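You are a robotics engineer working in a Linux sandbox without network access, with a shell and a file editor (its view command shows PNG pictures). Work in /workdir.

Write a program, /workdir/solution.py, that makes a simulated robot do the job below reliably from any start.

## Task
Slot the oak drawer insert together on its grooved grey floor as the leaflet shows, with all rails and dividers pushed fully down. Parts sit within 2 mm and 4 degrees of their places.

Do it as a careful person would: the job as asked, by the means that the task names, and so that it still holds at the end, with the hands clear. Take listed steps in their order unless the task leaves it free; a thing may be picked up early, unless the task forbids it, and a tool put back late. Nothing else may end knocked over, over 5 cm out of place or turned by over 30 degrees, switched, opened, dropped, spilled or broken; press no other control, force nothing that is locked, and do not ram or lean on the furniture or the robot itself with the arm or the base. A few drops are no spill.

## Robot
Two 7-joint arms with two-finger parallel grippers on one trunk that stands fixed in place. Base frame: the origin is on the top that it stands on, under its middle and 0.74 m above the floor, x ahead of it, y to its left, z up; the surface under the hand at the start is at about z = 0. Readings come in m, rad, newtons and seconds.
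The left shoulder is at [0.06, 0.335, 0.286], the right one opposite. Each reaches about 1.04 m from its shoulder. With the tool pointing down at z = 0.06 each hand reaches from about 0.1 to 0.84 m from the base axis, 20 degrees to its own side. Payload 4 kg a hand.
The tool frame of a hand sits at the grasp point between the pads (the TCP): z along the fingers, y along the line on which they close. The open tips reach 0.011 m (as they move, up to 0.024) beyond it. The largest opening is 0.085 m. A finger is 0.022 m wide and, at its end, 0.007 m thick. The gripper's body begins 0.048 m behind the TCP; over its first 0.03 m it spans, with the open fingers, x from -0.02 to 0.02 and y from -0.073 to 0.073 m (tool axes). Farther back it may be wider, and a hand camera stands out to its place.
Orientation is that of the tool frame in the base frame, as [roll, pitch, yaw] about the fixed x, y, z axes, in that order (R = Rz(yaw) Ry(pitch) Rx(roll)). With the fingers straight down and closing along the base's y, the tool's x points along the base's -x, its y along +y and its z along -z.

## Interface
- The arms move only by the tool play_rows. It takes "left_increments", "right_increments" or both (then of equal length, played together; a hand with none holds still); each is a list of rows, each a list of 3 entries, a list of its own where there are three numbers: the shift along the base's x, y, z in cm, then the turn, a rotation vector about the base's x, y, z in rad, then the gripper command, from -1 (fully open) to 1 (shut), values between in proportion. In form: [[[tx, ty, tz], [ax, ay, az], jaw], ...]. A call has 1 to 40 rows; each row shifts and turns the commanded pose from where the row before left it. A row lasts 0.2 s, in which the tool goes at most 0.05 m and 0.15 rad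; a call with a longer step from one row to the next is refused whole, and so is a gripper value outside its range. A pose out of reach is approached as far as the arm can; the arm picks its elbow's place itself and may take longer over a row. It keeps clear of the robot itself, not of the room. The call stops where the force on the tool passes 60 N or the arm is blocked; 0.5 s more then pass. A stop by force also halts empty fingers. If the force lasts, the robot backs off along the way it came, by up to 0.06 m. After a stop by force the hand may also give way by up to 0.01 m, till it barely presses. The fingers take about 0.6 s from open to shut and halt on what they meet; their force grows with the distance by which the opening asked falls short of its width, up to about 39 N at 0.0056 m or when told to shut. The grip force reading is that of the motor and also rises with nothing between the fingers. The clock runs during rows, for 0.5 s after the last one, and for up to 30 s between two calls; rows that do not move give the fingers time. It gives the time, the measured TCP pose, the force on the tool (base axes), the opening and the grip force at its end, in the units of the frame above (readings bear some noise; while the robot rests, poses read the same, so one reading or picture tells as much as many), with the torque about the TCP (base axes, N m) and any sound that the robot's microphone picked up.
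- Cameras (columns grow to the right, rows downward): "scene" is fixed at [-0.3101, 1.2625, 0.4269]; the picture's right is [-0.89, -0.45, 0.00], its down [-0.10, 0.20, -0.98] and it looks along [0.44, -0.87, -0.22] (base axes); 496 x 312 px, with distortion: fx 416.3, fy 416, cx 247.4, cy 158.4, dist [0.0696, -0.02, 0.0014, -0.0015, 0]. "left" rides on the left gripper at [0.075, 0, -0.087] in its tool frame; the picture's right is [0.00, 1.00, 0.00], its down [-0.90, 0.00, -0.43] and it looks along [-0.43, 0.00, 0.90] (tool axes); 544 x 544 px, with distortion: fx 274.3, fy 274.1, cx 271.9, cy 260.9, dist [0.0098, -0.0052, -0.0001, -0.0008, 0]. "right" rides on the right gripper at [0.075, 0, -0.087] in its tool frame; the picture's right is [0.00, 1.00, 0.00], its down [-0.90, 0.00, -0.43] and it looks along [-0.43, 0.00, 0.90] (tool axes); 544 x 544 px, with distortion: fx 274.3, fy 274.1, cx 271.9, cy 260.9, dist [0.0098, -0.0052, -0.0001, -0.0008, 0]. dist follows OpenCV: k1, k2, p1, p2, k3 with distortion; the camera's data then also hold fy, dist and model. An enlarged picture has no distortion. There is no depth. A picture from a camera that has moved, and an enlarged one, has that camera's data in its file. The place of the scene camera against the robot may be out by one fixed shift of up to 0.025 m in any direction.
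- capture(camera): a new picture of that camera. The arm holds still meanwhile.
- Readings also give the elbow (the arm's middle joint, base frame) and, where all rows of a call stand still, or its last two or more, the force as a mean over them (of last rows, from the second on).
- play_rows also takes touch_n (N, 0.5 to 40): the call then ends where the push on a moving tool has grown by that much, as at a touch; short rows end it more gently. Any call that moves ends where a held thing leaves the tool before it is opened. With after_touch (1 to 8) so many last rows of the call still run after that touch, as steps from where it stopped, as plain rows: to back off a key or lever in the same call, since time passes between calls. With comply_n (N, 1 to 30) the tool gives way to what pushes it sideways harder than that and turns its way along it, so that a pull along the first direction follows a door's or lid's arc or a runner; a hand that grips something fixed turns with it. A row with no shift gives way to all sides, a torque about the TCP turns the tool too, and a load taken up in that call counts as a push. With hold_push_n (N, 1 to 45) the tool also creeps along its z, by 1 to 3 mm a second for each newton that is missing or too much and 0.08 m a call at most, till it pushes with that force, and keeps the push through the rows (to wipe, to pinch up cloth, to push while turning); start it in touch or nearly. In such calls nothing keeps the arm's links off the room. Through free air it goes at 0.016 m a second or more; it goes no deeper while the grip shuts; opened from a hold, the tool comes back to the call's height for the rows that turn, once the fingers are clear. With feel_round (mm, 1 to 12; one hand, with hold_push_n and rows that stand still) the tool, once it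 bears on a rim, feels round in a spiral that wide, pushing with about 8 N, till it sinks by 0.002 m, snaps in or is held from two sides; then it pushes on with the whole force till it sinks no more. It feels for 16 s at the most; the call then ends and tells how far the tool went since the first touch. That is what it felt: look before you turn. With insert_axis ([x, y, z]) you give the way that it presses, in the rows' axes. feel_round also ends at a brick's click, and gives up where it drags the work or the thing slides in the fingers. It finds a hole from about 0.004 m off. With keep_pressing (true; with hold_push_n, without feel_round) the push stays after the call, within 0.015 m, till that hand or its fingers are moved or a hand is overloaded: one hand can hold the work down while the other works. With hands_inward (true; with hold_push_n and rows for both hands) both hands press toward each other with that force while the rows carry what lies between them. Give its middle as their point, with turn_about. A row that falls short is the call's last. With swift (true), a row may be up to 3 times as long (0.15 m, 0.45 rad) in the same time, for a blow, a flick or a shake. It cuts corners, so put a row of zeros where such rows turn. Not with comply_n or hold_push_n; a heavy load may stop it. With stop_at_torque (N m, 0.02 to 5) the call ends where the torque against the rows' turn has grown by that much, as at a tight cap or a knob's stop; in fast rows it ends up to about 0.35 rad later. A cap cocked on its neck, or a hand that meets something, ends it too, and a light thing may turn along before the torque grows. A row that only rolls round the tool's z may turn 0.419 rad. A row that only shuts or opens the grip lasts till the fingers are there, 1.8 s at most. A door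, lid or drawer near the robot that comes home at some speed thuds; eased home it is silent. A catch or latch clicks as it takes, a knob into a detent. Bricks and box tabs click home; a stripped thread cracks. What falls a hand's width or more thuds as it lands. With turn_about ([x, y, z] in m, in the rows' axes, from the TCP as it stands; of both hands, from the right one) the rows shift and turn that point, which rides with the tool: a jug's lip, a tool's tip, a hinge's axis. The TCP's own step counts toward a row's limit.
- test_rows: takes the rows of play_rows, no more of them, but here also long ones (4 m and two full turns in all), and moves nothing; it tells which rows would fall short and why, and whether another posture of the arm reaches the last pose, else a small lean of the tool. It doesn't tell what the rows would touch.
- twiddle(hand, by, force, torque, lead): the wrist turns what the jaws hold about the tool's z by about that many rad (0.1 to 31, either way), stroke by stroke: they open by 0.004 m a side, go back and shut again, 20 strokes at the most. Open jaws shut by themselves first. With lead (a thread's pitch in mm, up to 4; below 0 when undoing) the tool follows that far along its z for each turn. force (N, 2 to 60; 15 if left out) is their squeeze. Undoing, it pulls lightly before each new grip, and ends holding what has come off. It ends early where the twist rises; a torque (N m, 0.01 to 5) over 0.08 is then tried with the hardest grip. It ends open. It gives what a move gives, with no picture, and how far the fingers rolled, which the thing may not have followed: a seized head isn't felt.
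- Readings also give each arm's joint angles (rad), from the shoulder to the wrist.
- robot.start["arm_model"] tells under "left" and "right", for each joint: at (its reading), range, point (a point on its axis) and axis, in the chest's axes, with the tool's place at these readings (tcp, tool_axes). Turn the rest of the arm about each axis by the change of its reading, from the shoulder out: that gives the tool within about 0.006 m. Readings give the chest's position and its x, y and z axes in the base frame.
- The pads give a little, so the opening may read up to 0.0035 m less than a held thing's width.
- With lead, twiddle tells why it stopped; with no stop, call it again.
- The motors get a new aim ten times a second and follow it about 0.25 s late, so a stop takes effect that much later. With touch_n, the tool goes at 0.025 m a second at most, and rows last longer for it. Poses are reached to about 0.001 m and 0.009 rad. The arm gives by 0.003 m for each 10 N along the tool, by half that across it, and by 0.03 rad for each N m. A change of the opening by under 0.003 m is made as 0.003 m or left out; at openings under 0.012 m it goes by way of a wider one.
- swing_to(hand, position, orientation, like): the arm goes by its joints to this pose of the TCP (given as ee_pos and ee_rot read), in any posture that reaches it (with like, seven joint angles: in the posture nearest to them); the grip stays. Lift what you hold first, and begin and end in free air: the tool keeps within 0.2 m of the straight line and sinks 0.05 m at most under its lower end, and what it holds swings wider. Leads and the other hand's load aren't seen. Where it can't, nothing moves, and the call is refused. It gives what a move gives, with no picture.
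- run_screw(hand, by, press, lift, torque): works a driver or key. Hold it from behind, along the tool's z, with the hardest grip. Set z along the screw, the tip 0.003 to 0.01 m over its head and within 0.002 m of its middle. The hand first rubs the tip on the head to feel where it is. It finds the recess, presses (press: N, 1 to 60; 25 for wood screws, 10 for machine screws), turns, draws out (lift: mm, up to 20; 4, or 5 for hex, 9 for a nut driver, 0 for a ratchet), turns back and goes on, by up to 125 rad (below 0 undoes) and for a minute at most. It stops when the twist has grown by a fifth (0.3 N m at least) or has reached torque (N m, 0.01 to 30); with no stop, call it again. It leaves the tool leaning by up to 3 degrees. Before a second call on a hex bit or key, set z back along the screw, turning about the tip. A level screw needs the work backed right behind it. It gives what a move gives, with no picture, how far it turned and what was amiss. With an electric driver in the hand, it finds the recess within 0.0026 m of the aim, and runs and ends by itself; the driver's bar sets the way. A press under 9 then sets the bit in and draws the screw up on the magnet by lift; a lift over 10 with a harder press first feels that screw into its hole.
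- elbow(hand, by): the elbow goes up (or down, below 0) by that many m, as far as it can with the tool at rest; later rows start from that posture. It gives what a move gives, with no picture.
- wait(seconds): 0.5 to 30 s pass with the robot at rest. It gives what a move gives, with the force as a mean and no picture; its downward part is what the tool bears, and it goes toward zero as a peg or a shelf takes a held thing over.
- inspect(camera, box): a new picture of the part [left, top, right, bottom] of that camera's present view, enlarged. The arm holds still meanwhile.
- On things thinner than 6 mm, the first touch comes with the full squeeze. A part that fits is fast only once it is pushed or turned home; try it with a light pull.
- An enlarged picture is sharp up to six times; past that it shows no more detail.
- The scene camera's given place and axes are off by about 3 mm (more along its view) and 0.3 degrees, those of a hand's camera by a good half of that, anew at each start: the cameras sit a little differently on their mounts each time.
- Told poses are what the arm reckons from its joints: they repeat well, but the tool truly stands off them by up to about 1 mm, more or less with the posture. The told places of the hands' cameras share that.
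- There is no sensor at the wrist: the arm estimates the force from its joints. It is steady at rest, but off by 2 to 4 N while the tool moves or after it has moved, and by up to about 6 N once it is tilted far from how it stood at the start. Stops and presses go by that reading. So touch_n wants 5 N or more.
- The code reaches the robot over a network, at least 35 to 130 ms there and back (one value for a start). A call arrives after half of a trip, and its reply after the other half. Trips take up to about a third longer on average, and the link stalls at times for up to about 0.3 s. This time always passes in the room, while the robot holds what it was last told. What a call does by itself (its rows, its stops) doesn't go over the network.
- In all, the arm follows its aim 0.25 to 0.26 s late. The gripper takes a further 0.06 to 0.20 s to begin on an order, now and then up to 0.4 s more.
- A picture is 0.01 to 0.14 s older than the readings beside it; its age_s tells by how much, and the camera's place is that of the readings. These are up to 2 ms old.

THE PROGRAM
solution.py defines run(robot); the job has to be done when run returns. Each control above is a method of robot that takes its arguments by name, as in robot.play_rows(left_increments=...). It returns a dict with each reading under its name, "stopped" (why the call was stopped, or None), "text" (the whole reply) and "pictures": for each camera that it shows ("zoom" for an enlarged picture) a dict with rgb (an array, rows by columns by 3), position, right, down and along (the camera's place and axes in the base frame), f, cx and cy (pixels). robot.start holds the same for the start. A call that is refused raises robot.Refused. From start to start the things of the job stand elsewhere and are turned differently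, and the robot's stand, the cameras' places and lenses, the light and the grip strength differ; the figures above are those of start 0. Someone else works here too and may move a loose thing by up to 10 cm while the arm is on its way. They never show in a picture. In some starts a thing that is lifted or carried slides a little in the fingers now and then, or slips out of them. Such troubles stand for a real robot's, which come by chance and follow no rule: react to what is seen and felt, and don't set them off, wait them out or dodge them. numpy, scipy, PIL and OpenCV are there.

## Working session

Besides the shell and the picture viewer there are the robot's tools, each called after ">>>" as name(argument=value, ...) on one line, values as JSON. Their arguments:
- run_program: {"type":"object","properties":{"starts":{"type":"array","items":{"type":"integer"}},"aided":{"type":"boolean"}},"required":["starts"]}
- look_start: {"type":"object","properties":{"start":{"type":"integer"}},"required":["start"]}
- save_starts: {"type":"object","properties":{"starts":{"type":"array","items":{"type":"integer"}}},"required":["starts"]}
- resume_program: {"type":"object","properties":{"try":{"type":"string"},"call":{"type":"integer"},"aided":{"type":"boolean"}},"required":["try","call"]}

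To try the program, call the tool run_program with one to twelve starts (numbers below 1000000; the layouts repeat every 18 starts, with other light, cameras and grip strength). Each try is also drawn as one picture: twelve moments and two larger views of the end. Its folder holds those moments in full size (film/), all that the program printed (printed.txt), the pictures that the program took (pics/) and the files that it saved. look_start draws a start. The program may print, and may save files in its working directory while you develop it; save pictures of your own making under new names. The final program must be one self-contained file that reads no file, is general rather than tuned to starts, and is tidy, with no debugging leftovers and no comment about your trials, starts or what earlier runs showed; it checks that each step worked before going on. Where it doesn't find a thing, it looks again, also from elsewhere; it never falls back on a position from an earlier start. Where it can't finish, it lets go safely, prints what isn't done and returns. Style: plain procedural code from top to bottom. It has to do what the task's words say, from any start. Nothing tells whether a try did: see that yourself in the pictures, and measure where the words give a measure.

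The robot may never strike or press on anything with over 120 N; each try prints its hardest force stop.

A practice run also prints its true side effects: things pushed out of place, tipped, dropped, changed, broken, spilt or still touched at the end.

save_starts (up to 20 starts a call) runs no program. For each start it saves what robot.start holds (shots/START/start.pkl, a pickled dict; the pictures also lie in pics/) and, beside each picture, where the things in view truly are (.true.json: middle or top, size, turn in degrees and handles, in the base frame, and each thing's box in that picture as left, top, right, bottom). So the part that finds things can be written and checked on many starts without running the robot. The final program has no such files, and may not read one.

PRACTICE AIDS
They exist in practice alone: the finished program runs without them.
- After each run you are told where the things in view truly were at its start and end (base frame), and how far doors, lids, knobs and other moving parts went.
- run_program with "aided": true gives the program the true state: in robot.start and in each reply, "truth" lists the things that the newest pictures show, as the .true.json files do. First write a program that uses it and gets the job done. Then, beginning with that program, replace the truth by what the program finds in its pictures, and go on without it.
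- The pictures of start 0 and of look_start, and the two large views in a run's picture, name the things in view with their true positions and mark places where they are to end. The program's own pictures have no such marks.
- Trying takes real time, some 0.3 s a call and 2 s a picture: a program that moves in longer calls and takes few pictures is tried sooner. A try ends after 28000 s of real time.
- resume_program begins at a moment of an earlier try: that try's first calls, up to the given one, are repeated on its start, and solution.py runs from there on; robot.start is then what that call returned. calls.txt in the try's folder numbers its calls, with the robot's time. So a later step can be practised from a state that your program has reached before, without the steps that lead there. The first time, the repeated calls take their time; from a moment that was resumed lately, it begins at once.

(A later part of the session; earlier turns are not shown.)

```bash
cd /workdir && cat src/00_head.py src/10_geom.py src/20_arm.py src/30_shapes.py
```

```text
"""Slots the oak drawer insert together on its grooved floor, in the leaflet's order.

Lengths are in metres. A pose is a 4 x 4 matrix in the base frame. A part's own
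frame has x along its length, y through its thickness and z toward its top edge.
"""
import functools
import itertools

import cv2
import numpy as np
from scipy.spatial.transform import Rotation

HANDS = ("left", "right")
OTHER = {"left": "right", "right": "left"}
X, Y, Z = np.eye(3)


# ---------------------------------------------------------------- poses

def pose(position=(0, 0, 0), turn=(0, 0, 0)):
    """A pose from a position and a rotation vector or matrix."""
    turn = np.asarray(turn, float)
    out = np.eye(4)
    out[:3, :3] = turn if turn.ndim == 2 else cv2.Rodrigues(turn)[0]
    out[:3, 3] = position
    return out


def inverse(frame):
    return pose(-frame[:3, :3].T @ frame[:3, 3], frame[:3, :3].T)


def carry(frame, points):
    return points @ frame[:3, :3].T + frame[:3, 3]


def raised(frame, height):
    return pose(Z * height) @ frame


def backed(tool, distance):
    return tool @ pose(-Z * distance)


def levelled(frame, height):
    return pose([*frame[:2, 3], height], np.arctan2(frame[1, 0], frame[0, 0]) * Z)


def unit(vectors):
    return vectors / np.maximum(np.linalg.norm(vectors, axis=-1, keepdims=True), 1e-12)


def turn_between(start, end):
    return Rotation.from_matrix(end[:3, :3] @ start[:3, :3].T).as_rotvec()


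def apart(first, second):
    """Distance and angle between two poses."""
    return (np.linalg.norm(first[:3, 3] - second[:3, 3]),
            np.linalg.norm(turn_between(first, second)))


def near(first, second, distance, angle):
    return np.less(apart(first, second), [distance, angle]).all()


def wrapped(angle):
    return (angle + np.pi) % (2 * np.pi) - np.pi


# ---------------------------------------------------------------- arm kinematics

def chain(arm, joints):
    """Tool poses, joint points and joint axes for rows of joint angles."""
    count = len(joints)
    turn = np.tile(np.eye(3), (count, 1, 1))
    shift = np.zeros((count, 3))
    points, axes = [], []
    for k in range(7):
        points.append(turn @ arm["point"][k] + shift)
        axes.append(turn @ arm["axis"][k])
        step = Rotation.from_rotvec(np.outer(joints[:, k] - arm["at"][k], arm["axis"][k]))
        turn = turn @ step.as_matrix()
        shift = points[-1] - turn @ arm["point"][k]
    tools = np.tile(np.eye(4), (count, 1, 1))
    tools[:, :3, :3] = turn @ arm["tool"][:3, :3]
    tools[:, :3, 3] = turn @ arm["tool"][:3, 3] + shift
    return tools, np.stack(points, 1), np.stack(axes, 1)


def read_arm(start, hand):
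    """The arm's model in the base frame, restated with all joints at zero."""
    told = start["arm_model"][hand]
    chest = pose(start["chest position"], np.array(start["chest axes"]).T)
    arm = {"at": np.array(told["at"]), "point": carry(chest, np.array(told["point"])),
           "axis": unit(np.array(told["axis"])) @ chest[:3, :3].T,
           "tool": chest @ pose(told["tcp"], Rotation.from_matrix(
               np.array(told["tool_axes"]).T).as_matrix())}
    tools, points, axes = chain(arm, np.zeros((1, 7)))
    return {"at": np.zeros(7), "point": points[0], "axis": axes[0], "tool": tools[0],
            "range": np.array(told["range"])}


def settle_joints(arm, tools, joints, weights, rounds=8):
    """Moves joint angles until they give the tool poses; also tells which did."""
    for _ in range(rounds):
        now, points, axes = chain(arm, joints)
        twist = Rotation.from_matrix(tools[:, :3, :3] @ now[:, :3, :3].transpose(0, 2, 1))
        miss = np.hstack([tools[:, :3, 3] - now[:, :3, 3], 0.3 * twist.as_rotvec()])
        rates = np.concatenate([np.cross(axes, now[:, None, :3, 3] - points), 0.3 * axes], 2)
        rates = rates * weights[:, None]
        gram = rates.transpose(0, 2, 1) @ rates + 1e-5 * np.eye(6)
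        step = (rates @ np.linalg.solve(gram, miss[..., None]))[..., 0] * weights
        joints = joints + np.clip(step, -0.3, 0.3)
    return joints, np.linalg.norm(miss, axis=1) < 0.001


def joint_room(arm, joints):
    """How far the joints stay from their stops and from a stretched elbow or wrist, in rad."""
    room = np.minimum(joints - arm["range"][:, 0], arm["range"][:, 1] - joints)
    return np.minimum(room.min(1), np.minimum(joints[:, 3] - 0.35, joints[:, 5] - 0.15))


def postures(arm, tools):
    """Elbow-up joint angles for tool poses, with their room (below 0: out of reach)."""
    tools = np.asarray(tools)
    point, axis = arm["point"], arm["axis"]
    upper, fore = point[3, 2] - point[1, 2], point[5, 2] - point[3, 2]
    wrist = tools[:, :3, 3] - tools[:, :3, 2] * (arm["tool"][2, 3] - point[5, 2]) - point[1]
    span = np.clip(np.linalg.norm(wrist, axis=1), 0.15, upper + fore - 0.002)
    joints = np.zeros((len(tools), 7))
    joints[:, 0] = np.arctan2(wrist[:, 1], wrist[:, 0]) * np.sign(axis[0, 2])
    joints[:, 1] = (np.arctan2(np.hypot(wrist[:, 0], wrist[:, 1]), wrist[:, 2])
                    - np.arccos((upper ** 2 + span ** 2 - fore ** 2) / (2 * upper * span)))
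    joints[:, 3] = np.arccos((span ** 2 - upper ** 2 - fore ** 2) / (2 * upper * fore))
    home = arm["tool"][:3, :3]
    rest = home @ chain(arm, joints)[0][:, :3, :3].transpose(0, 2, 1) @ tools[:, :3, :3] @ home.T
    joints[:, 4] = np.arctan2(rest[:, 1, 2], rest[:, 0, 2]) * np.sign(axis[4, 2])
    joints[:, 5] = np.arccos(np.clip(rest[:, 2, 2], -1, 1))
    joints[:, 6] = np.arctan2(rest[:, 2, 1], -rest[:, 2, 0]) * np.sign(axis[6, 2])
    joints, met = settle_joints(arm, tools, joints, np.array([1, 1, 0, 1, 1, 1, 1.0]))
    joints = wrapped(joints)
    return joints, np.where(met, joint_room(arm, joints), -1.0)


# ---------------------------------------------------------------- shapes

def inside(boxes, points):
    points = points[..., None, :]
    return ((points > boxes[:, 0]) & (points < boxes[:, 1])).all(-1).any(-1)


def box_distance(boxes, points):
    """Distance from each point to the nearest box, below 0 within one."""
    beyond = np.maximum(boxes[:, 0] - points[..., None, :], points[..., None, :] - boxes[:, 1])
    outer = np.sqrt((np.maximum(beyond, 0) ** 2).sum(-1))
    return (outer + np.minimum(beyond.max(-1), 0)).min(-1)


def edges_of(boxes, step):
    """Short pieces of all edges of a solid, each with the normals of its two faces."""
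    ticks = [np.unique(boxes[..., axis].round(6)) for axis in range(3)]
    signs = np.array([[1, 1], [1, -1], [-1, 1], [-1, -1]])
    found = {key: [] for key in ("point", "along", "faces", "convex", "length")}
    for axis in range(3):
        order = np.roll([0, 1, 2], -axis)
        along, across = np.eye(3)[axis], np.eye(3)[order[1:]]
        cuts = np.unique(np.concatenate(
            [np.linspace(low, high, max(1, round((high - low) / step)) + 1)
             for low, high in zip(ticks[axis], ticks[axis][1:])]))
        piece, first, second = (grid.ravel() for grid in np.meshgrid(
            np.arange(len(cuts) - 1), ticks[order[1]], ticks[order[2]]))
        points = np.outer((cuts[piece] + cuts[piece + 1]) / 2, along) + np.c_[first, second] @ across
        solid = inside(boxes, points[:, None] + 1e-5 * signs @ across)
        keep = solid.sum(1) % 2 == 1
        found["point"].append(points[keep])
        found["along"].append(np.tile(along, (keep.sum(), 1)))
        found["faces"].append(-(solid[keep] @ signs)[..., None] * across)
        found["convex"].append(solid[keep].sum(1) == 1)
        found["length"].append(np.diff(cuts)[piece[keep]])
    return {key: np.concatenate(values) for key, values in found.items()}


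def shape_of(spans, step=6):
    """A solid from boxes given as (x from, x to, y from, y to, z from, z to) in mm."""
    boxes = np.array(spans, float).reshape(-1, 3, 2).transpose(0, 2, 1) / 1000
    bounds = np.array([boxes[:, 0].min(0), boxes[:, 1].max(0)])
    return {"boxes": boxes, "bounds": bounds, "half": (bounds[1] - bounds[0]) / 2,
            "fine": edges_of(boxes, step / 1000), "coarse": edges_of(boxes, 2.5 * step / 1000)}


def strip(length, height, notches):
    """A 12 mm strip with notches (middle, width, depth); a depth below 0 cuts from beneath."""
    spans, done, top = [], -length / 2, height / 2
    for middle, width, depth in sorted(notches):
        spans.append((done, middle - width / 2, -6, 6, -top, top))
        done = middle + width / 2
        spans.append((done - width, done, -6, 6, -top - min(depth, 0), top - max(depth, 0)))
    spans.append((done, length / 2, -6, 6, -top, top))
    return shape_of([span for span in spans if span[1] - span[0] > 0.01])


def grooved_floor():
    walls = [-150] + [x + side * 6.6 for x in GROOVES for side in (-1, 1)] + [150]
    lands = [(low, high, -106.7, 106.7, 2, 6) for low, high in zip(walls[::2], walls[1::2])]
    return shape_of([(-150, 150, -112, 112, -6, 2), (-150, 150, -112, -106.7, 2, 6),
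                     (-150, 150, 106.7, 112, 2, 6)] + lands, 8)


def rack(slots):
    lugs = [(x - 12, x + 12, y + side - 3, y + side + 3, 9, 17)
            for x, y in slots for side in (-10, 10)]
    return shape_of([(-160, 160, -105, 105, 0, 9)] + lugs, 10)


GROOVES = (-125, 35, 125)
SHAPES = {
    "cross rail": strip(212, 49, [(x, 13, 23) for x in (-90, -30, 30, 90)]),
    "long rail": strip(296, 45, [(x, 13, -23) for x in GROOVES]
                       + [(x, 13, 14.4) for x in (-70, -20, 80)]),
    "divider": strip(72, 45, [(x, 12.6, -31) for x in (-29.7, 29.7)]),
    "floor": grooved_floor(),
    "long rack": rack(itertools.product((-100, 100), (-75, -25, 25, 75))),
    "cross rack": rack([(-116, -75)] + list(itertools.product((-116, -15, 105), (-25, 25, 75)))),
    "leaflet": shape_of([(-210, 210, 0, 3, 0, 297)], 10),
    "stand": shape_of([(-225, 225, 3, 200, -100, 300)], 40),
    "wall": shape_of([(-500, 500, 190, 300, 0, 440)], 100),
    "trunk": shape_of([(-60, 50, -50, 50, 0, 300), (10, 110, 285, 385, 0, 330),
                       (10, 110, -385, -285, 0, 330)], 40),
}
PARTS = ("cross rail", "long rail", "divider")
LEAFLET_LEAN = 0.49

MOUNT_GIVE = np.array([0.0015] * 3 + [0.003] * 3)
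VIEW_GIVE = np.array([0.0005] * 3 + [0.002] * 3)
FREE = np.array([0.01] * 3 + [0.2] * 3)
LEVEL = np.array([0.01, 0.01, 0.0001, 0.0003, 0.0003, 0.1])
STANDING = np.array([0.01, 0.004, 0.002, 0.01, 0.02, 0.02])


def thing_of(kind, frame):
    give = FREE if kind in PARTS else STANDING if kind == "leaflet" else LEVEL
    return {"kind": kind, "shape": SHAPES[kind], "frame": frame, "give": give}


def without(things, *others):
    return [thing for thing in things if all(thing is not other for other in others)]


def gap_to(thing, points):
    return box_distance(thing["shape"]["boxes"], carry(inverse(thing["frame"]), points))


def outline(thing):
    return carry(thing["frame"], thing["shape"]["fine"]["point"])


def overlap(first, second, share=0.04):
    """Whether more than a share of either thing claims the same room as the other."""
    for one, other in ((first, second), (second, first)):
        edges = one["shape"]["fine"]
        core = carry(one["frame"], edges["point"] - 0.003 * edges["faces"].sum(1))
        if np.mean(gap_to(other, core) < -0.001) > share:
            return True
    return False


def pins(upper, lower):
    """Whether one part keeps another from being lifted."""
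    return upper is not lower and overlap(upper, dict(lower, frame=raised(lower["frame"], 0.015)), 0)


def clearance(first, second):
    """The least distance between two things, below 0 where they cut into each other."""
    least = 0.05
    for one, other in ((first, second), (second, first)):
        edges = one["shape"]["fine"]
        points = carry(inverse(other["frame"]) @ one["frame"], edges["point"][edges["convex"]])
        points = points[box_distance(other["shape"]["bounds"][None], points) < least]
        if len(points):
            least = min(least, box_distance(other["shape"]["boxes"], points).min())
    return least


def tip_of(gap):
    """How far the fingertips reach beyond the grasp point at this opening."""
    return np.sqrt(0.057 ** 2 - (gap / 2 - 0.0047) ** 2) - 0.033


@functools.cache
def hand_shape(gap_mm):
    inner, tip = gap_mm / 2, 1000 * tip_of(gap_mm / 1000)
    finger = [(-11, 11, inner, inner + thick, tip - top, tip - bottom)
              for thick, bottom, top in ((7.5, 0, 6), (13, 6, 14), (18, 14, 24), (24, 24, 35))]
    finger += [(-18, 18, inner, inner + 33, -47, tip - 35),
               (-18, 18, min(inner - 1, 12), inner, -47, tip - 44)]
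    mirrored = [(a, b, -d, -c, e, f) for a, b, c, d, e, f in finger]
    wide = 64 + inner / 4.5
    return shape_of(finger + mirrored + [
        (-20, 20, -wide, wide, -90, -47), (-45, 45, -45, 45, -350, -90),
        (-57, -45, -18, 18, -120, -82), (45, 98, -45, 45, -180, -113),
        (62, 98, -22, 22, -113, -80)], 14)


def hand_at(tool, gap):
    return {"kind": "hand", "shape": hand_shape(round(gap * 1000)), "frame": tool}
```

```bash
cd /workdir && cat src/40_view.py src/45_fit.py src/50_find.py
```

```text
# ---------------------------------------------------------------- pictures

def make_view(picture, hand, mount):
    """A picture with its camera's pose, corrected by what is known of the mount."""
    axes = Rotation.from_matrix(np.array([picture[k] for k in ("right", "down", "along")]).T)
    image = cv2.GaussianBlur(np.float32(picture["rgb"]), (0, 0), 0.8)
    slope = np.linalg.norm(image[:, 1:] - image[:, :-1], axis=2) / (image[:, 1:].mean(2) + 60)
    return {"frame": pose(picture["position"], axes.as_matrix()) @ mount, "hand": hand,
            "f": picture["f"], "centre": np.array([picture["cx"], picture["cy"]]) - 0.5,
            "image": image, "grain": max(np.median(slope), 0.003), "blocks": []}


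def pixels(view, local):
    return local[..., :2] / np.maximum(local[..., 2:], 0.02) * view["f"] + view["centre"]


def in_picture(view, spots, border=3):
    return ((spots > border) & (spots < len(view["image"]) - 1 - border)).all(-1)


def heading(local, along):
    """Direction in the picture of edges given in camera axes; its length is their foreshortening."""
    return along[..., :2] - local[..., :2] * along[..., 2:] / np.maximum(local[..., 2:], 0.02)


def rays(view, spots):
    local = np.concatenate([(spots - view["centre"]) / view["f"], np.ones_like(spots[..., :1])], -1)
    return local @ view["frame"][:3, :3].T


def on_level(view, spots, height):
    ray, eye = rays(view, spots), view["frame"][:3, 3]
    return eye + ray * ((height - eye[2]) / np.minimum(ray[..., 2], -0.05))[..., None]


def first_hit(boxes, eye, points):
    """The share of the way from the eye to each point at which it enters a box, or else 1."""
    way = points - eye
    cuts = (boxes - eye) / np.where(np.abs(way) < 1e-9, 1e-9, way)[:, None, None]
    enter, leave = cuts.min(2).max(2), cuts.max(2).min(2)
    return np.where((enter < leave) & (leave > 0), enter, 1).min(1, initial=1)


def free_sight(view, points, things):
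    """The share of the way to each point that neither the things nor the robot's hands cut off."""
    out = np.ones(len(points))
    for thing in things + view["blocks"]:
        back, shape = inverse(thing["frame"]), thing["shape"]
        eye, local = carry(back, view["frame"][:3, 3]), carry(back, points)
        cut = np.flatnonzero(first_hit(shape["bounds"][None], eye, local) < out)
        out[cut] = np.minimum(out[cut], first_hit(shape["boxes"], eye, local[cut]))
    return out


def seen_edges(view, thing, others):
    """Indices of the thing's edge pieces that this view shows."""
    edges = thing["shape"]["fine"]
    points = carry(thing["frame"], edges["point"] + 0.0001 * edges["faces"].sum(1))
    local = carry(inverse(view["frame"]), points)
    index = np.flatnonzero(in_picture(view, pixels(view, local), 6) & (local[:, 2] > 0.03))
    return index[free_sight(view, points[index], [thing] + without(others, thing)) == 1]


def edge_maps(view):
    """For each of 12 directions, how near each pixel is to an edge that runs that way."""
    if "maps" in view:
        return view["maps"]
    image = view["image"]
    light = cv2.blur(image.mean(2), (5, 5)) + 60
    u, v = np.meshgrid(np.arange(-7, 8.0), np.arange(-7, 8.0))
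    angles = np.arange(12) * np.pi / 12
    power = []
    for angle in angles:
        along, across = u * np.cos(angle) + v * np.sin(angle), v * np.cos(angle) - u * np.sin(angle)
        kernel = across * np.exp(-along ** 2 / 14 - across ** 2 / 1.3)
        slope = cv2.filter2D(image, -1, kernel / (kernel * across).sum())
        power.append(np.sqrt(cv2.transform(slope * slope, np.ones((1, 3)))) / light)
    power = np.array(power)
    way, best = power.argmax(0), power.max(0)
    u, v = np.meshgrid(*[np.arange(len(image), dtype=np.float32)] * 2)
    du, dv = np.float32(-np.sin(angles))[way], np.float32(np.cos(angles))[way]
    crest = np.all([best >= cv2.remap(best, u + s * du, v + s * dv, cv2.INTER_LINEAR)
                    for s in (-1, 1)], 0)
    ridge = crest * best ** 2 / (best ** 2 + (2.5 * view["grain"]) ** 2)
    maps = []
    for k in range(12):
        layer = np.uint8(255 * ridge * np.array([1, 0.8] + [0] * 9 + [0.8])[(way - k) % 12])
        spread = layer
        for size, share in ((3, 0.9), (5, 0.55), (7, 0.2)):
            disc = cv2.getStructuringElement(cv2.MORPH_ELLIPSE, (size, size))
            spread = np.maximum(spread, np.uint8(cv2.dilate(layer, disc) * share))
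        maps.append(spread)
    view["maps"] = np.array(maps)
    return view["maps"]


def edge_evidence(view, local, along):
    """How well edge pieces (camera axes) lie on edges of the picture, and how much each counts."""
    spots, way = pixels(view, local), heading(local, along)
    layer = np.rint(np.arctan2(way[..., 1], way[..., 0]) * (12 / np.pi)).astype(np.int32) % 12
    weight = in_picture(view, spots) * np.minimum(np.hypot(way[..., 0], way[..., 1]), 1)
    spots = np.clip(spots + 0.5, 0, len(view["image"]) - 1).astype(np.int32)
    return edge_maps(view)[layer, spots[..., 1], spots[..., 0]] / np.float32(255), weight


def edge_offsets(view, spots, way, reach):
    """Distance across each edge piece to the likeliest edge in the picture, and its clearness."""
    steps = np.arange(-np.ceil(2 * reach) - 2, np.ceil(2 * reach) + 3)
    across = way[:, ::-1] * [-1, 1]
    grid = (spots[:, None, None] + steps[:, None] * across[:, None, None]
            + np.array([-2.4, -1.2, 0, 1.2, 2.4])[:, None, None] * way[:, None, None])
    grid = np.float32(grid.reshape(len(spots), -1, 2))
    colours = cv2.remap(view["image"], grid, None, cv2.INTER_LINEAR, borderMode=cv2.BORDER_REPLICATE)
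    colours = colours.reshape(len(spots), 5, -1, 3).mean(1)
    slope = np.linalg.norm(colours[:, 2:] - colours[:, :-2], axis=2) / 2
    before, here, after = slope[:, :-2], slope[:, 1:-1], slope[:, 2:]
    crest = (here > before) & (here >= after)
    place = steps[2:-2] + (after - before) / np.maximum(2 * (2 * here - before - after), 1e-6) * crest
    contrast = crest * here / (colours[:, 2:-2].mean(2) + 60) / (2.5 * view["grain"])
    clear = contrast ** 2 / (contrast ** 2 + 1)
    pick = (clear * contrast ** 0.3 * np.exp(-0.5 * (place / reach) ** 2)).argmax(1)
    rows = np.arange(len(spots))
    return place[rows, pick], clear[rows, pick], across


# ---------------------------------------------------------------- fitting shapes to pictures

def nudge(step):
    return pose(step[:3], step[3:])


def measure_edges(view, thing, index, reach):
    """Offsets (px) of the picture's edges from the thing's, with their rates of change."""
    edges = thing["shape"]["fine"]
    relative = inverse(view["frame"]) @ thing["frame"]
    local = carry(relative, edges["point"][index])
    way = heading(local, edges["along"][index] @ relative[:3, :3].T)
    offset, clear, across = edge_offsets(view, pixels(view, local), unit(way), reach)
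    pull = np.c_[across, -(across * local[:, :2]).sum(1) / local[:, 2]] * view["f"] / local[:, 2:]
    own = pull @ relative[:3, :3]
    return {"offset": offset, "clear": clear,
            "length": edges["length"][index] * np.minimum(np.linalg.norm(way, axis=1), 1),
            "thing": np.c_[own, np.cross(edges["point"][index], own)],
            "view": -np.c_[pull, np.cross(local, pull)]}


def fit(views, things, others=(), reaches=(4, 3, 2, 1.5, 1, 1), slack=None, mounts=None):
    """Moves the things until their edges lie on those in the pictures.

    A thing's "give" (m and rad, own axes) tells how far it may be from where it stands. With
    slack the cameras' poses may give as well, and with mounts the hands' mounts are learnt."""
    scene = list(things) + without(others, *things)
    gives = [thing["give"] for thing in things]
    gives += [np.full(6, 1e-7) if slack is None else slack] * len(views)
    gives += [np.full(6, 1e-7) if mounts is None else MOUNT_GIVE] * len(HANDS)
    stiffness = 1 / np.concatenate(gives) ** 2
    moved = np.zeros(len(stiffness))
    for turn, reach in enumerate(reaches):
        if turn % 3 == 0:
            shown = [[seen_edges(view, thing, scene) for thing in things] for view in views]
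        terms = []
        for (v, view), (t, thing) in itertools.product(enumerate(views), enumerate(things)):
            if len(shown[v][t]):
                found = measure_edges(view, thing, shown[v][t], reach)
                blocks = [t, len(things) + v, len(things) + len(views) + HANDS.index(view["hand"])]
                columns = (6 * np.array(blocks)[:, None] + np.arange(6)).ravel()
                terms.append((found, columns, np.c_[found["thing"], found["view"], found["view"]]))
        step = np.zeros(len(stiffness))
        for _ in range(3):
            normal, right = np.diag(stiffness), -stiffness * moved
            for found, columns, rates in terms:
                miss = (found["offset"] - rates @ step[columns]) / (0.7 * reach)
                weight = found["clear"] * found["length"] / 0.006 / reach ** 2 / (1 + miss ** 2) ** 2
                normal[np.ix_(columns, columns)] += rates.T @ (rates * weight[:, None])
                right[columns] += rates.T @ (weight * found["offset"])
            step = np.linalg.solve(normal, right)
        moved += step
        steps = step.reshape(-1, 6)
        for thing, change in zip(things, steps):
            thing["frame"] = thing["frame"] @ nudge(change)
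        for view, change in zip(views, steps[len(things):]):
            view["frame"] = view["frame"] @ nudge(change + steps[HANDS.index(view["hand"]) - 2])
    if mounts is not None:
        for hand, change in zip(HANDS, moved.reshape(-1, 6)[-2:]):
            mounts[hand] = mounts[hand] @ nudge(change)


def match(views, thing, others=()):
    """The share of the thing's visible edges that the pictures bear out, and their length.

    The share is low if either the lengthwise edges or the other ones are not borne out."""
    good, total = np.zeros(2), np.full(2, 1e-6)
    for view in views:
        index = seen_edges(view, thing, others)
        if len(index):
            found = measure_edges(view, thing, index, 1.2)
            group = np.int32(thing["shape"]["fine"]["along"][index, 0])
            hit = found["clear"] * np.exp(-0.5 * (found["offset"] / 1.2) ** 2)
            good += np.bincount(group, found["length"] * hit, 2)
            total += np.bincount(group, found["length"], 2)
    share = good.sum() / total.sum()
    return min(share, 0.1 + ((good + 0.02 * share) / (total + 0.02)).min()), total.sum()


# ---------------------------------------------------------------- finding things

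def redness(view):
    """How much redder each pixel is than most of the picture; the parts' wood is redder."""
    image = np.log(view["image"] + 25)
    red = cv2.GaussianBlur(image[..., 0] - image[..., 1], (0, 0), 0.8)
    return red - np.median(red)


def sample(image, spots):
    return cv2.remap(image, np.float32(spots), None, cv2.INTER_NEAREST)


def segments(view):
    """Straight edges of a picture as pairs of pixels."""
    if "segments" not in view:
        found = [np.zeros((0, 2, 2))]
        for layer in ((np.log(view["image"] + 25).mean(2) - 3.3) * 110, redness(view) * 500 + 110):
            lines = cv2.createLineSegmentDetector(0, 0.8, 0.6, 1.0).detect(
                np.uint8(np.clip(layer, 0, 255)))[0]
            found += [] if lines is None else [lines.reshape(-1, 2, 2)]
        ends = np.concatenate(found)
        view["segments"] = ends[np.linalg.norm(ends[:, 1] - ends[:, 0], axis=1) > 22]
    return view["segments"]


def line_frame(ends):
    along = unit(ends[1] - ends[0])
    across = unit(np.cross(Z, along))
    return pose(ends.mean(0), np.array([along, across, np.cross(along, across)]).T)


def support(views, edges, frames):
    """For many poses of a shape, the length of edge that the pictures bear out, less the rest."""
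    total = np.zeros(len(frames))
    point, along = np.float32(edges["point"]), np.float32(edges["along"])
    heights = (edges["faces"] * edges["point"][:, None]).sum(2)
    for view in views:
        relative = np.float32(inverse(view["frame"]) @ frames)
        turn, shift = relative[:, :3, :3].transpose(0, 2, 1), relative[:, None, :3, 3]
        eye = -(shift @ relative[:, :3, :3])[:, 0]
        facing = [eye @ edges["faces"][:, k].T > heights[:, k] for k in (0, 1)]
        seen = np.where(edges["convex"], facing[0] | facing[1], facing[0] & facing[1])
        evidence, weight = edge_evidence(view, point @ turn + shift, along @ turn)
        total += ((evidence - 0.35) * weight * seen) @ edges["length"]
    return total


def slid(frames, play, step=0.002):
    """The poses shifted along their line's direction by up to the play."""
    slides = np.arange(-round(play / step), round(play / step) + 1) * step
    shifts = np.tile(np.eye(4), (len(slides), 1, 1, 1))
    shifts[:, 0, 0, 3] = slides
    return (shifts @ frames).reshape(-1, 4, 4)


def facing_views(views, points):
    return [view for view in views
            if in_picture(view, pixels(view, carry(inverse(view["frame"]), points))).any()]


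def find_fixture(views, kind, known):
    """The best pose for the floor, a rack or the leaflet, tried along the longest level edges."""
    shape = SHAPES[kind]
    if kind == "leaflet":
        level = 0.003
        sides = [pose(turn=[0, 0, k * np.pi]) @ pose(turn=[-LEAFLET_LEAN, 0, 0]) for k in (0, 1)]
    else:
        level = 2 * shape["half"][2] if kind == "floor" else 0.009
        top = shape["boxes"][:, 1, 2].min() if "rack" in kind else shape["half"][2]
        sides = [pose(turn=[0, 0, flip * np.pi]) @ pose([0, shape["half"][1 - k % 2], -top],
                                                        [0, 0, k * np.pi / 2])
                 for k in range(4) for flip in (0, 1)]
    lines = np.concatenate([on_level(view, segments(view), level) for view in views])
    lines = lines[(lines[..., 0] > 0).all(1) & (np.abs(lines[..., :2]) < 0.8).all((1, 2))]
    if kind == "leaflet":
        lines = lines[np.abs(unit(lines[:, 1] - lines[:, 0])[:, 1]) > 0.8]
    for thing in known:
        lines = lines[gap_to(thing, lines).max(1) > 0.006]
    lengths = np.linalg.norm(lines[:, 1] - lines[:, 0], axis=1)
    ranked = []
    for ends, length in zip(lines[lengths > 0.07], lengths[lengths > 0.07]):
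        piece = {"point": np.outer(np.linspace(-0.45, 0.45, 10) * length, X),
                 "along": np.tile(X, (10, 1)), "faces": np.tile(Z, (10, 2, 1)),
                 "convex": np.ones(10, bool), "length": np.full(10, length / 10)}
        ranked.append((support(views, piece, line_frame(ends)[None])[0], length, line_frame(ends)))
    tried, best = [], (0.0, None)
    for _, length, frame in sorted(ranked, key=lambda entry: -entry[0]):
        back = inverse(frame)
        if any(abs(carry(back, t[:3, 3])[1]) < 0.005 and abs(t[:3, 0] @ frame[:3, 1]) < 0.04
               for t in tried):
            continue
        tried.append(frame)
        frames = frame @ slid(np.array(sides), max(shape["half"][0] - length / 2, 0) + 0.006, 0.004)
        if kind == "leaflet":
            frames = frames[frames[:, 0, 1] > 0]
        scores = support(facing_views(views, frame[None, :3, 3]), shape["coarse"], frames)
        thing = thing_of(kind, frames[scores.argmax()])
        fit(views, [thing], known, (4, 2, 1))
        share, length = match(views, thing, known)
        if (share - 0.4) * length > best[0] and not any(overlap(thing, other) for other in known):
            best = ((share - 0.4) * length, thing)
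        if len(tried) == 12:
            break
    return best[1]


def space_lines(views):
    """Wooden edges in space: those of each picture, at the heights that suit the others.

    Each comes with the view that it stems from and with some of its pixels there."""
    heights = np.arange(0.004, 0.11, 0.002)
    shares = np.linspace(0.05, 0.95, 10)
    first, last = (grid.ravel() for grid in np.meshgrid(*[np.arange(len(heights))] * 2))
    levels = np.rint(np.outer(first, 1 - shares) + np.outer(last, shares)).astype(int)
    found = []
    for view in views:
        ends = segments(view)
        spots = ends[:, :1] + shares[:, None] * (ends[:, 1:] - ends[:, :1])
        points = on_level(view, spots[:, :, None], heights)
        along = unit(points[:, -1:] - points[:, :1])
        votes, voters = np.zeros(points.shape[:3]), np.full(points.shape[:3], 1.0)
        for other in views:
            if other is not view:
                evidence, weight = edge_evidence(other, carry(inverse(other["frame"]), points),
                                                 along @ other["frame"][:3, :3])
                votes, voters = votes + evidence * weight, voters + weight
        length = np.linalg.norm(points[:, -1, 20] - points[:, 0, 20], axis=1) / 0.9
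        slope = np.abs(heights[first] - heights[last]) / length[:, None]
        scores = (votes / voters)[:, np.arange(10), levels].mean(2)
        scores -= 0.1 * slope + 0.03 * (slope > 0) + (slope > 0.8)
        wooden = sample(cv2.dilate(redness(view), np.ones((5, 5))), spots).mean(1) > 0.045
        for k in np.flatnonzero(wooden & (length > 0.025) & (length < 0.31)):
            for _ in range(2):
                pick = scores[k].argmax()
                if scores[k, pick] > 0.33:
                    line = on_level(view, ends[k], heights[[first[pick], last[pick]]])
                    found.append((scores[k, pick] * length[k] ** 0.3, line, view, spots[k]))
                scores[k, np.abs(first + last - first[pick] - last[pick]) < 8] = 0
    return [entry[1:] for entry in sorted(found, key=lambda entry: -entry[0])]


def cross_sections(views, frame, length, height):
    """The likeliest ways for a strip to lie with one of its upper edges on a line."""
    rolls = np.arange(0, 2 * np.pi, np.pi / 30)
    frames = np.array([pose(turn=[roll, 0, 0]) @ pose([0, side * 0.006, -height / 2])
                       for side in (1, -1) for roll in rolls])
    corners = np.array([[0, y, z] for y in (-1, 1) for z in (-1, 1)])
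    points = (np.outer(np.linspace(-0.4, 0.4, 6) * length, X)[:, None]
              + corners * [0, 0.006, height / 2]).reshape(-1, 3)
    edges = {"point": points, "along": np.tile(X, (24, 1)), "convex": np.ones(24, bool),
             "faces": np.tile(corners[:, None] * np.array([Y, Z]), (6, 1, 1)), "length": np.ones(24)}
    lowest = ((frame @ frames)[:, 2, :3] @ points.T).min(1) + (frame @ frames)[:, 2, 3]
    frames = frames[(frames[:, 2, 3] < 0) & (lowest > -0.006 - 0.5 * length * abs(frame[2, 0]))]
    if not len(frames):
        return []
    scores = support(views, edges, frame @ frames) + 0.5 * (np.abs(frames[:, 2, 1:3]).max(1) > 0.999)
    best = frames[scores.argmax()]
    far = np.linalg.norm(frames[:, :3, 3] - best[:3, 3], axis=1) > 0.008
    return [best] + ([frames[far][scores[far].argmax()]] if far.any() else [])


FLIPS = {"cross rail": (0, 1), "long rail": (0, 1, 2, 3), "divider": (0, 1)}
HALF_TURNS = np.array([np.diag(d + [1.0]) for d in ([1, 1, 1], [1, -1, -1], [-1, -1, 1], [-1, 1, -1])])


def best_of(views, thing, others, frames, reaches=(2, 1.5, 1)):
    """Fits the thing from each of the poses and keeps the best fit, the first one in doubt."""
    options = [dict(thing, frame=frame) for frame in frames]
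    scores = []
    for option in options:
        fit(views, [option], others, reaches)
        share, length = match(views, option, others)
        scores.append((share - 0.5) * length * (1 if scores else 1.02))
    thing["frame"] = options[int(np.argmax(scores))]["frame"]


def polish(views, thing, others):
    """Settles which way round a part lies, and how it leans where its lower edges are dim."""
    best_of(views, thing, others, [thing["frame"] @ HALF_TURNS[k] for k in FLIPS[thing["kind"]]])
    frame = thing["frame"]
    lean = np.arctan2(frame[2, 1], frame[2, 2])
    ridge = pose(Z * thing["shape"]["half"][2] * np.cos(lean))
    rolls = [np.round(lean / (np.pi / 2)) * np.pi / 2 - lean, 0, -0.07, 0.07]
    best_of(views, thing, others, [frame @ ridge @ pose(turn=roll * X) @ inverse(ridge) for roll in rolls])


def guesses_on(views, ends, kinds):
    """For each kind of part, the likeliest pose with one of its upper edges on a line."""
    frame, length, guesses = line_frame(ends), np.linalg.norm(ends[1] - ends[0]), []
    for kind in kinds:
        half = SHAPES[kind]["half"]
        sections = cross_sections(views, frame, length, 2 * half[2])
        if length < 2 * half[0] + 0.012 and sections:
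            frames = np.array([s @ HALF_TURNS[k] for s in sections for k in FLIPS[kind]])
            frames = frame @ slid(frames, max(half[0] - length / 2, 0) + 0.004, 0.003)
            scores = support(views, SHAPES[kind]["coarse"], frames)
            if scores.max() > 0.012 * len(views):
                guesses.append(thing_of(kind, frames[scores.argmax()]))
    return guesses


def claim_edges(views, thing, others):
    """Marks the pixels that the thing's edges account for."""
    edges = thing["shape"]["fine"]
    half = edges["along"] * edges["length"][:, None] / 2
    ends = carry(thing["frame"], np.stack([edges["point"] - half, edges["point"] + half], 1))
    for view in views:
        spots = pixels(view, carry(inverse(view["frame"]), ends[seen_edges(view, thing, others)]))
        cv2.polylines(view["claimed"], np.int32(spots), False, 1, 5)


def sure_of(found):
    return [thing for thing in found if thing["share"] > 0.7]


def weigh_guess(views, thing, known, found):
    """Fits a guess; gives the list of finds, with it if it is borne out and the best at its spot."""
    others = known + sure_of(found)
    fit(views, [thing], others, (3, 2, 1.5, 1))
    thing["share"], shown = match(views, thing, others)
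    thing["worth"] = (thing["share"] - 0.5) * shown
    if (thing["share"] < 0.67 or shown < 0.3 * thing["shape"]["fine"]["length"].sum()
            or outline(thing)[:, 2].min() < -0.004):
        return found
    found = sorted(found + [thing], key=lambda t: -t["worth"])
    found = [t for k, t in enumerate(found) if not any(overlap(t, other) for other in known + found[:k])]
    if any(t is thing for t in sure_of(found)):
        claim_edges(views, thing, others)
    return found


def find_parts(views, kinds, known, former):
    """Looks for a part of each of the listed kinds: where parts lay before, and then along the
    edges that nothing else explains."""
    found, tried = [], []
    for view in views:
        view["claimed"] = np.zeros(view["image"].shape[:2], np.uint8)
    for thing in known:
        claim_edges(views, thing, known)
    for part in former:
        found = weigh_guess(views, thing_of(part["kind"], part["frame"]), known, found)
    for ends, view, spots in space_lines(views):
        sure = sure_of(found)
        missing = [kind for kind in PARTS if sum(t["kind"] == kind for t in sure) < kinds.count(kind)]
        if not missing or len(tried) > 300:
            break
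        if (ends[:, 0].mean() < 0 or sample(view["claimed"], spots[None]).mean() > 0.65
                or any(gap_to(thing, ends).max() < 0.004 for thing in known + sure)
                or any(np.linalg.norm(t - e, axis=1).max() < 0.004 for t in tried for e in (ends, ends[::-1]))):
            continue
        tried.append(ends)
        for thing in guesses_on(facing_views(views, ends), ends, [kind for kind in PARTS if kind in kinds]):
            found = weigh_guess(views, thing, known, found)
    chosen = [thing for kind in PARTS for thing in [t for t in found if t["kind"] == kind][:kinds.count(kind)]]
    for thing in chosen:
        polish(views, thing, known + without(chosen, thing))
    note('tried',len(tried),[(t['kind'][0],round(float(t['share']),2),round(float(t['worth']),2)) for t in found])  # DEV
    return chosen
```

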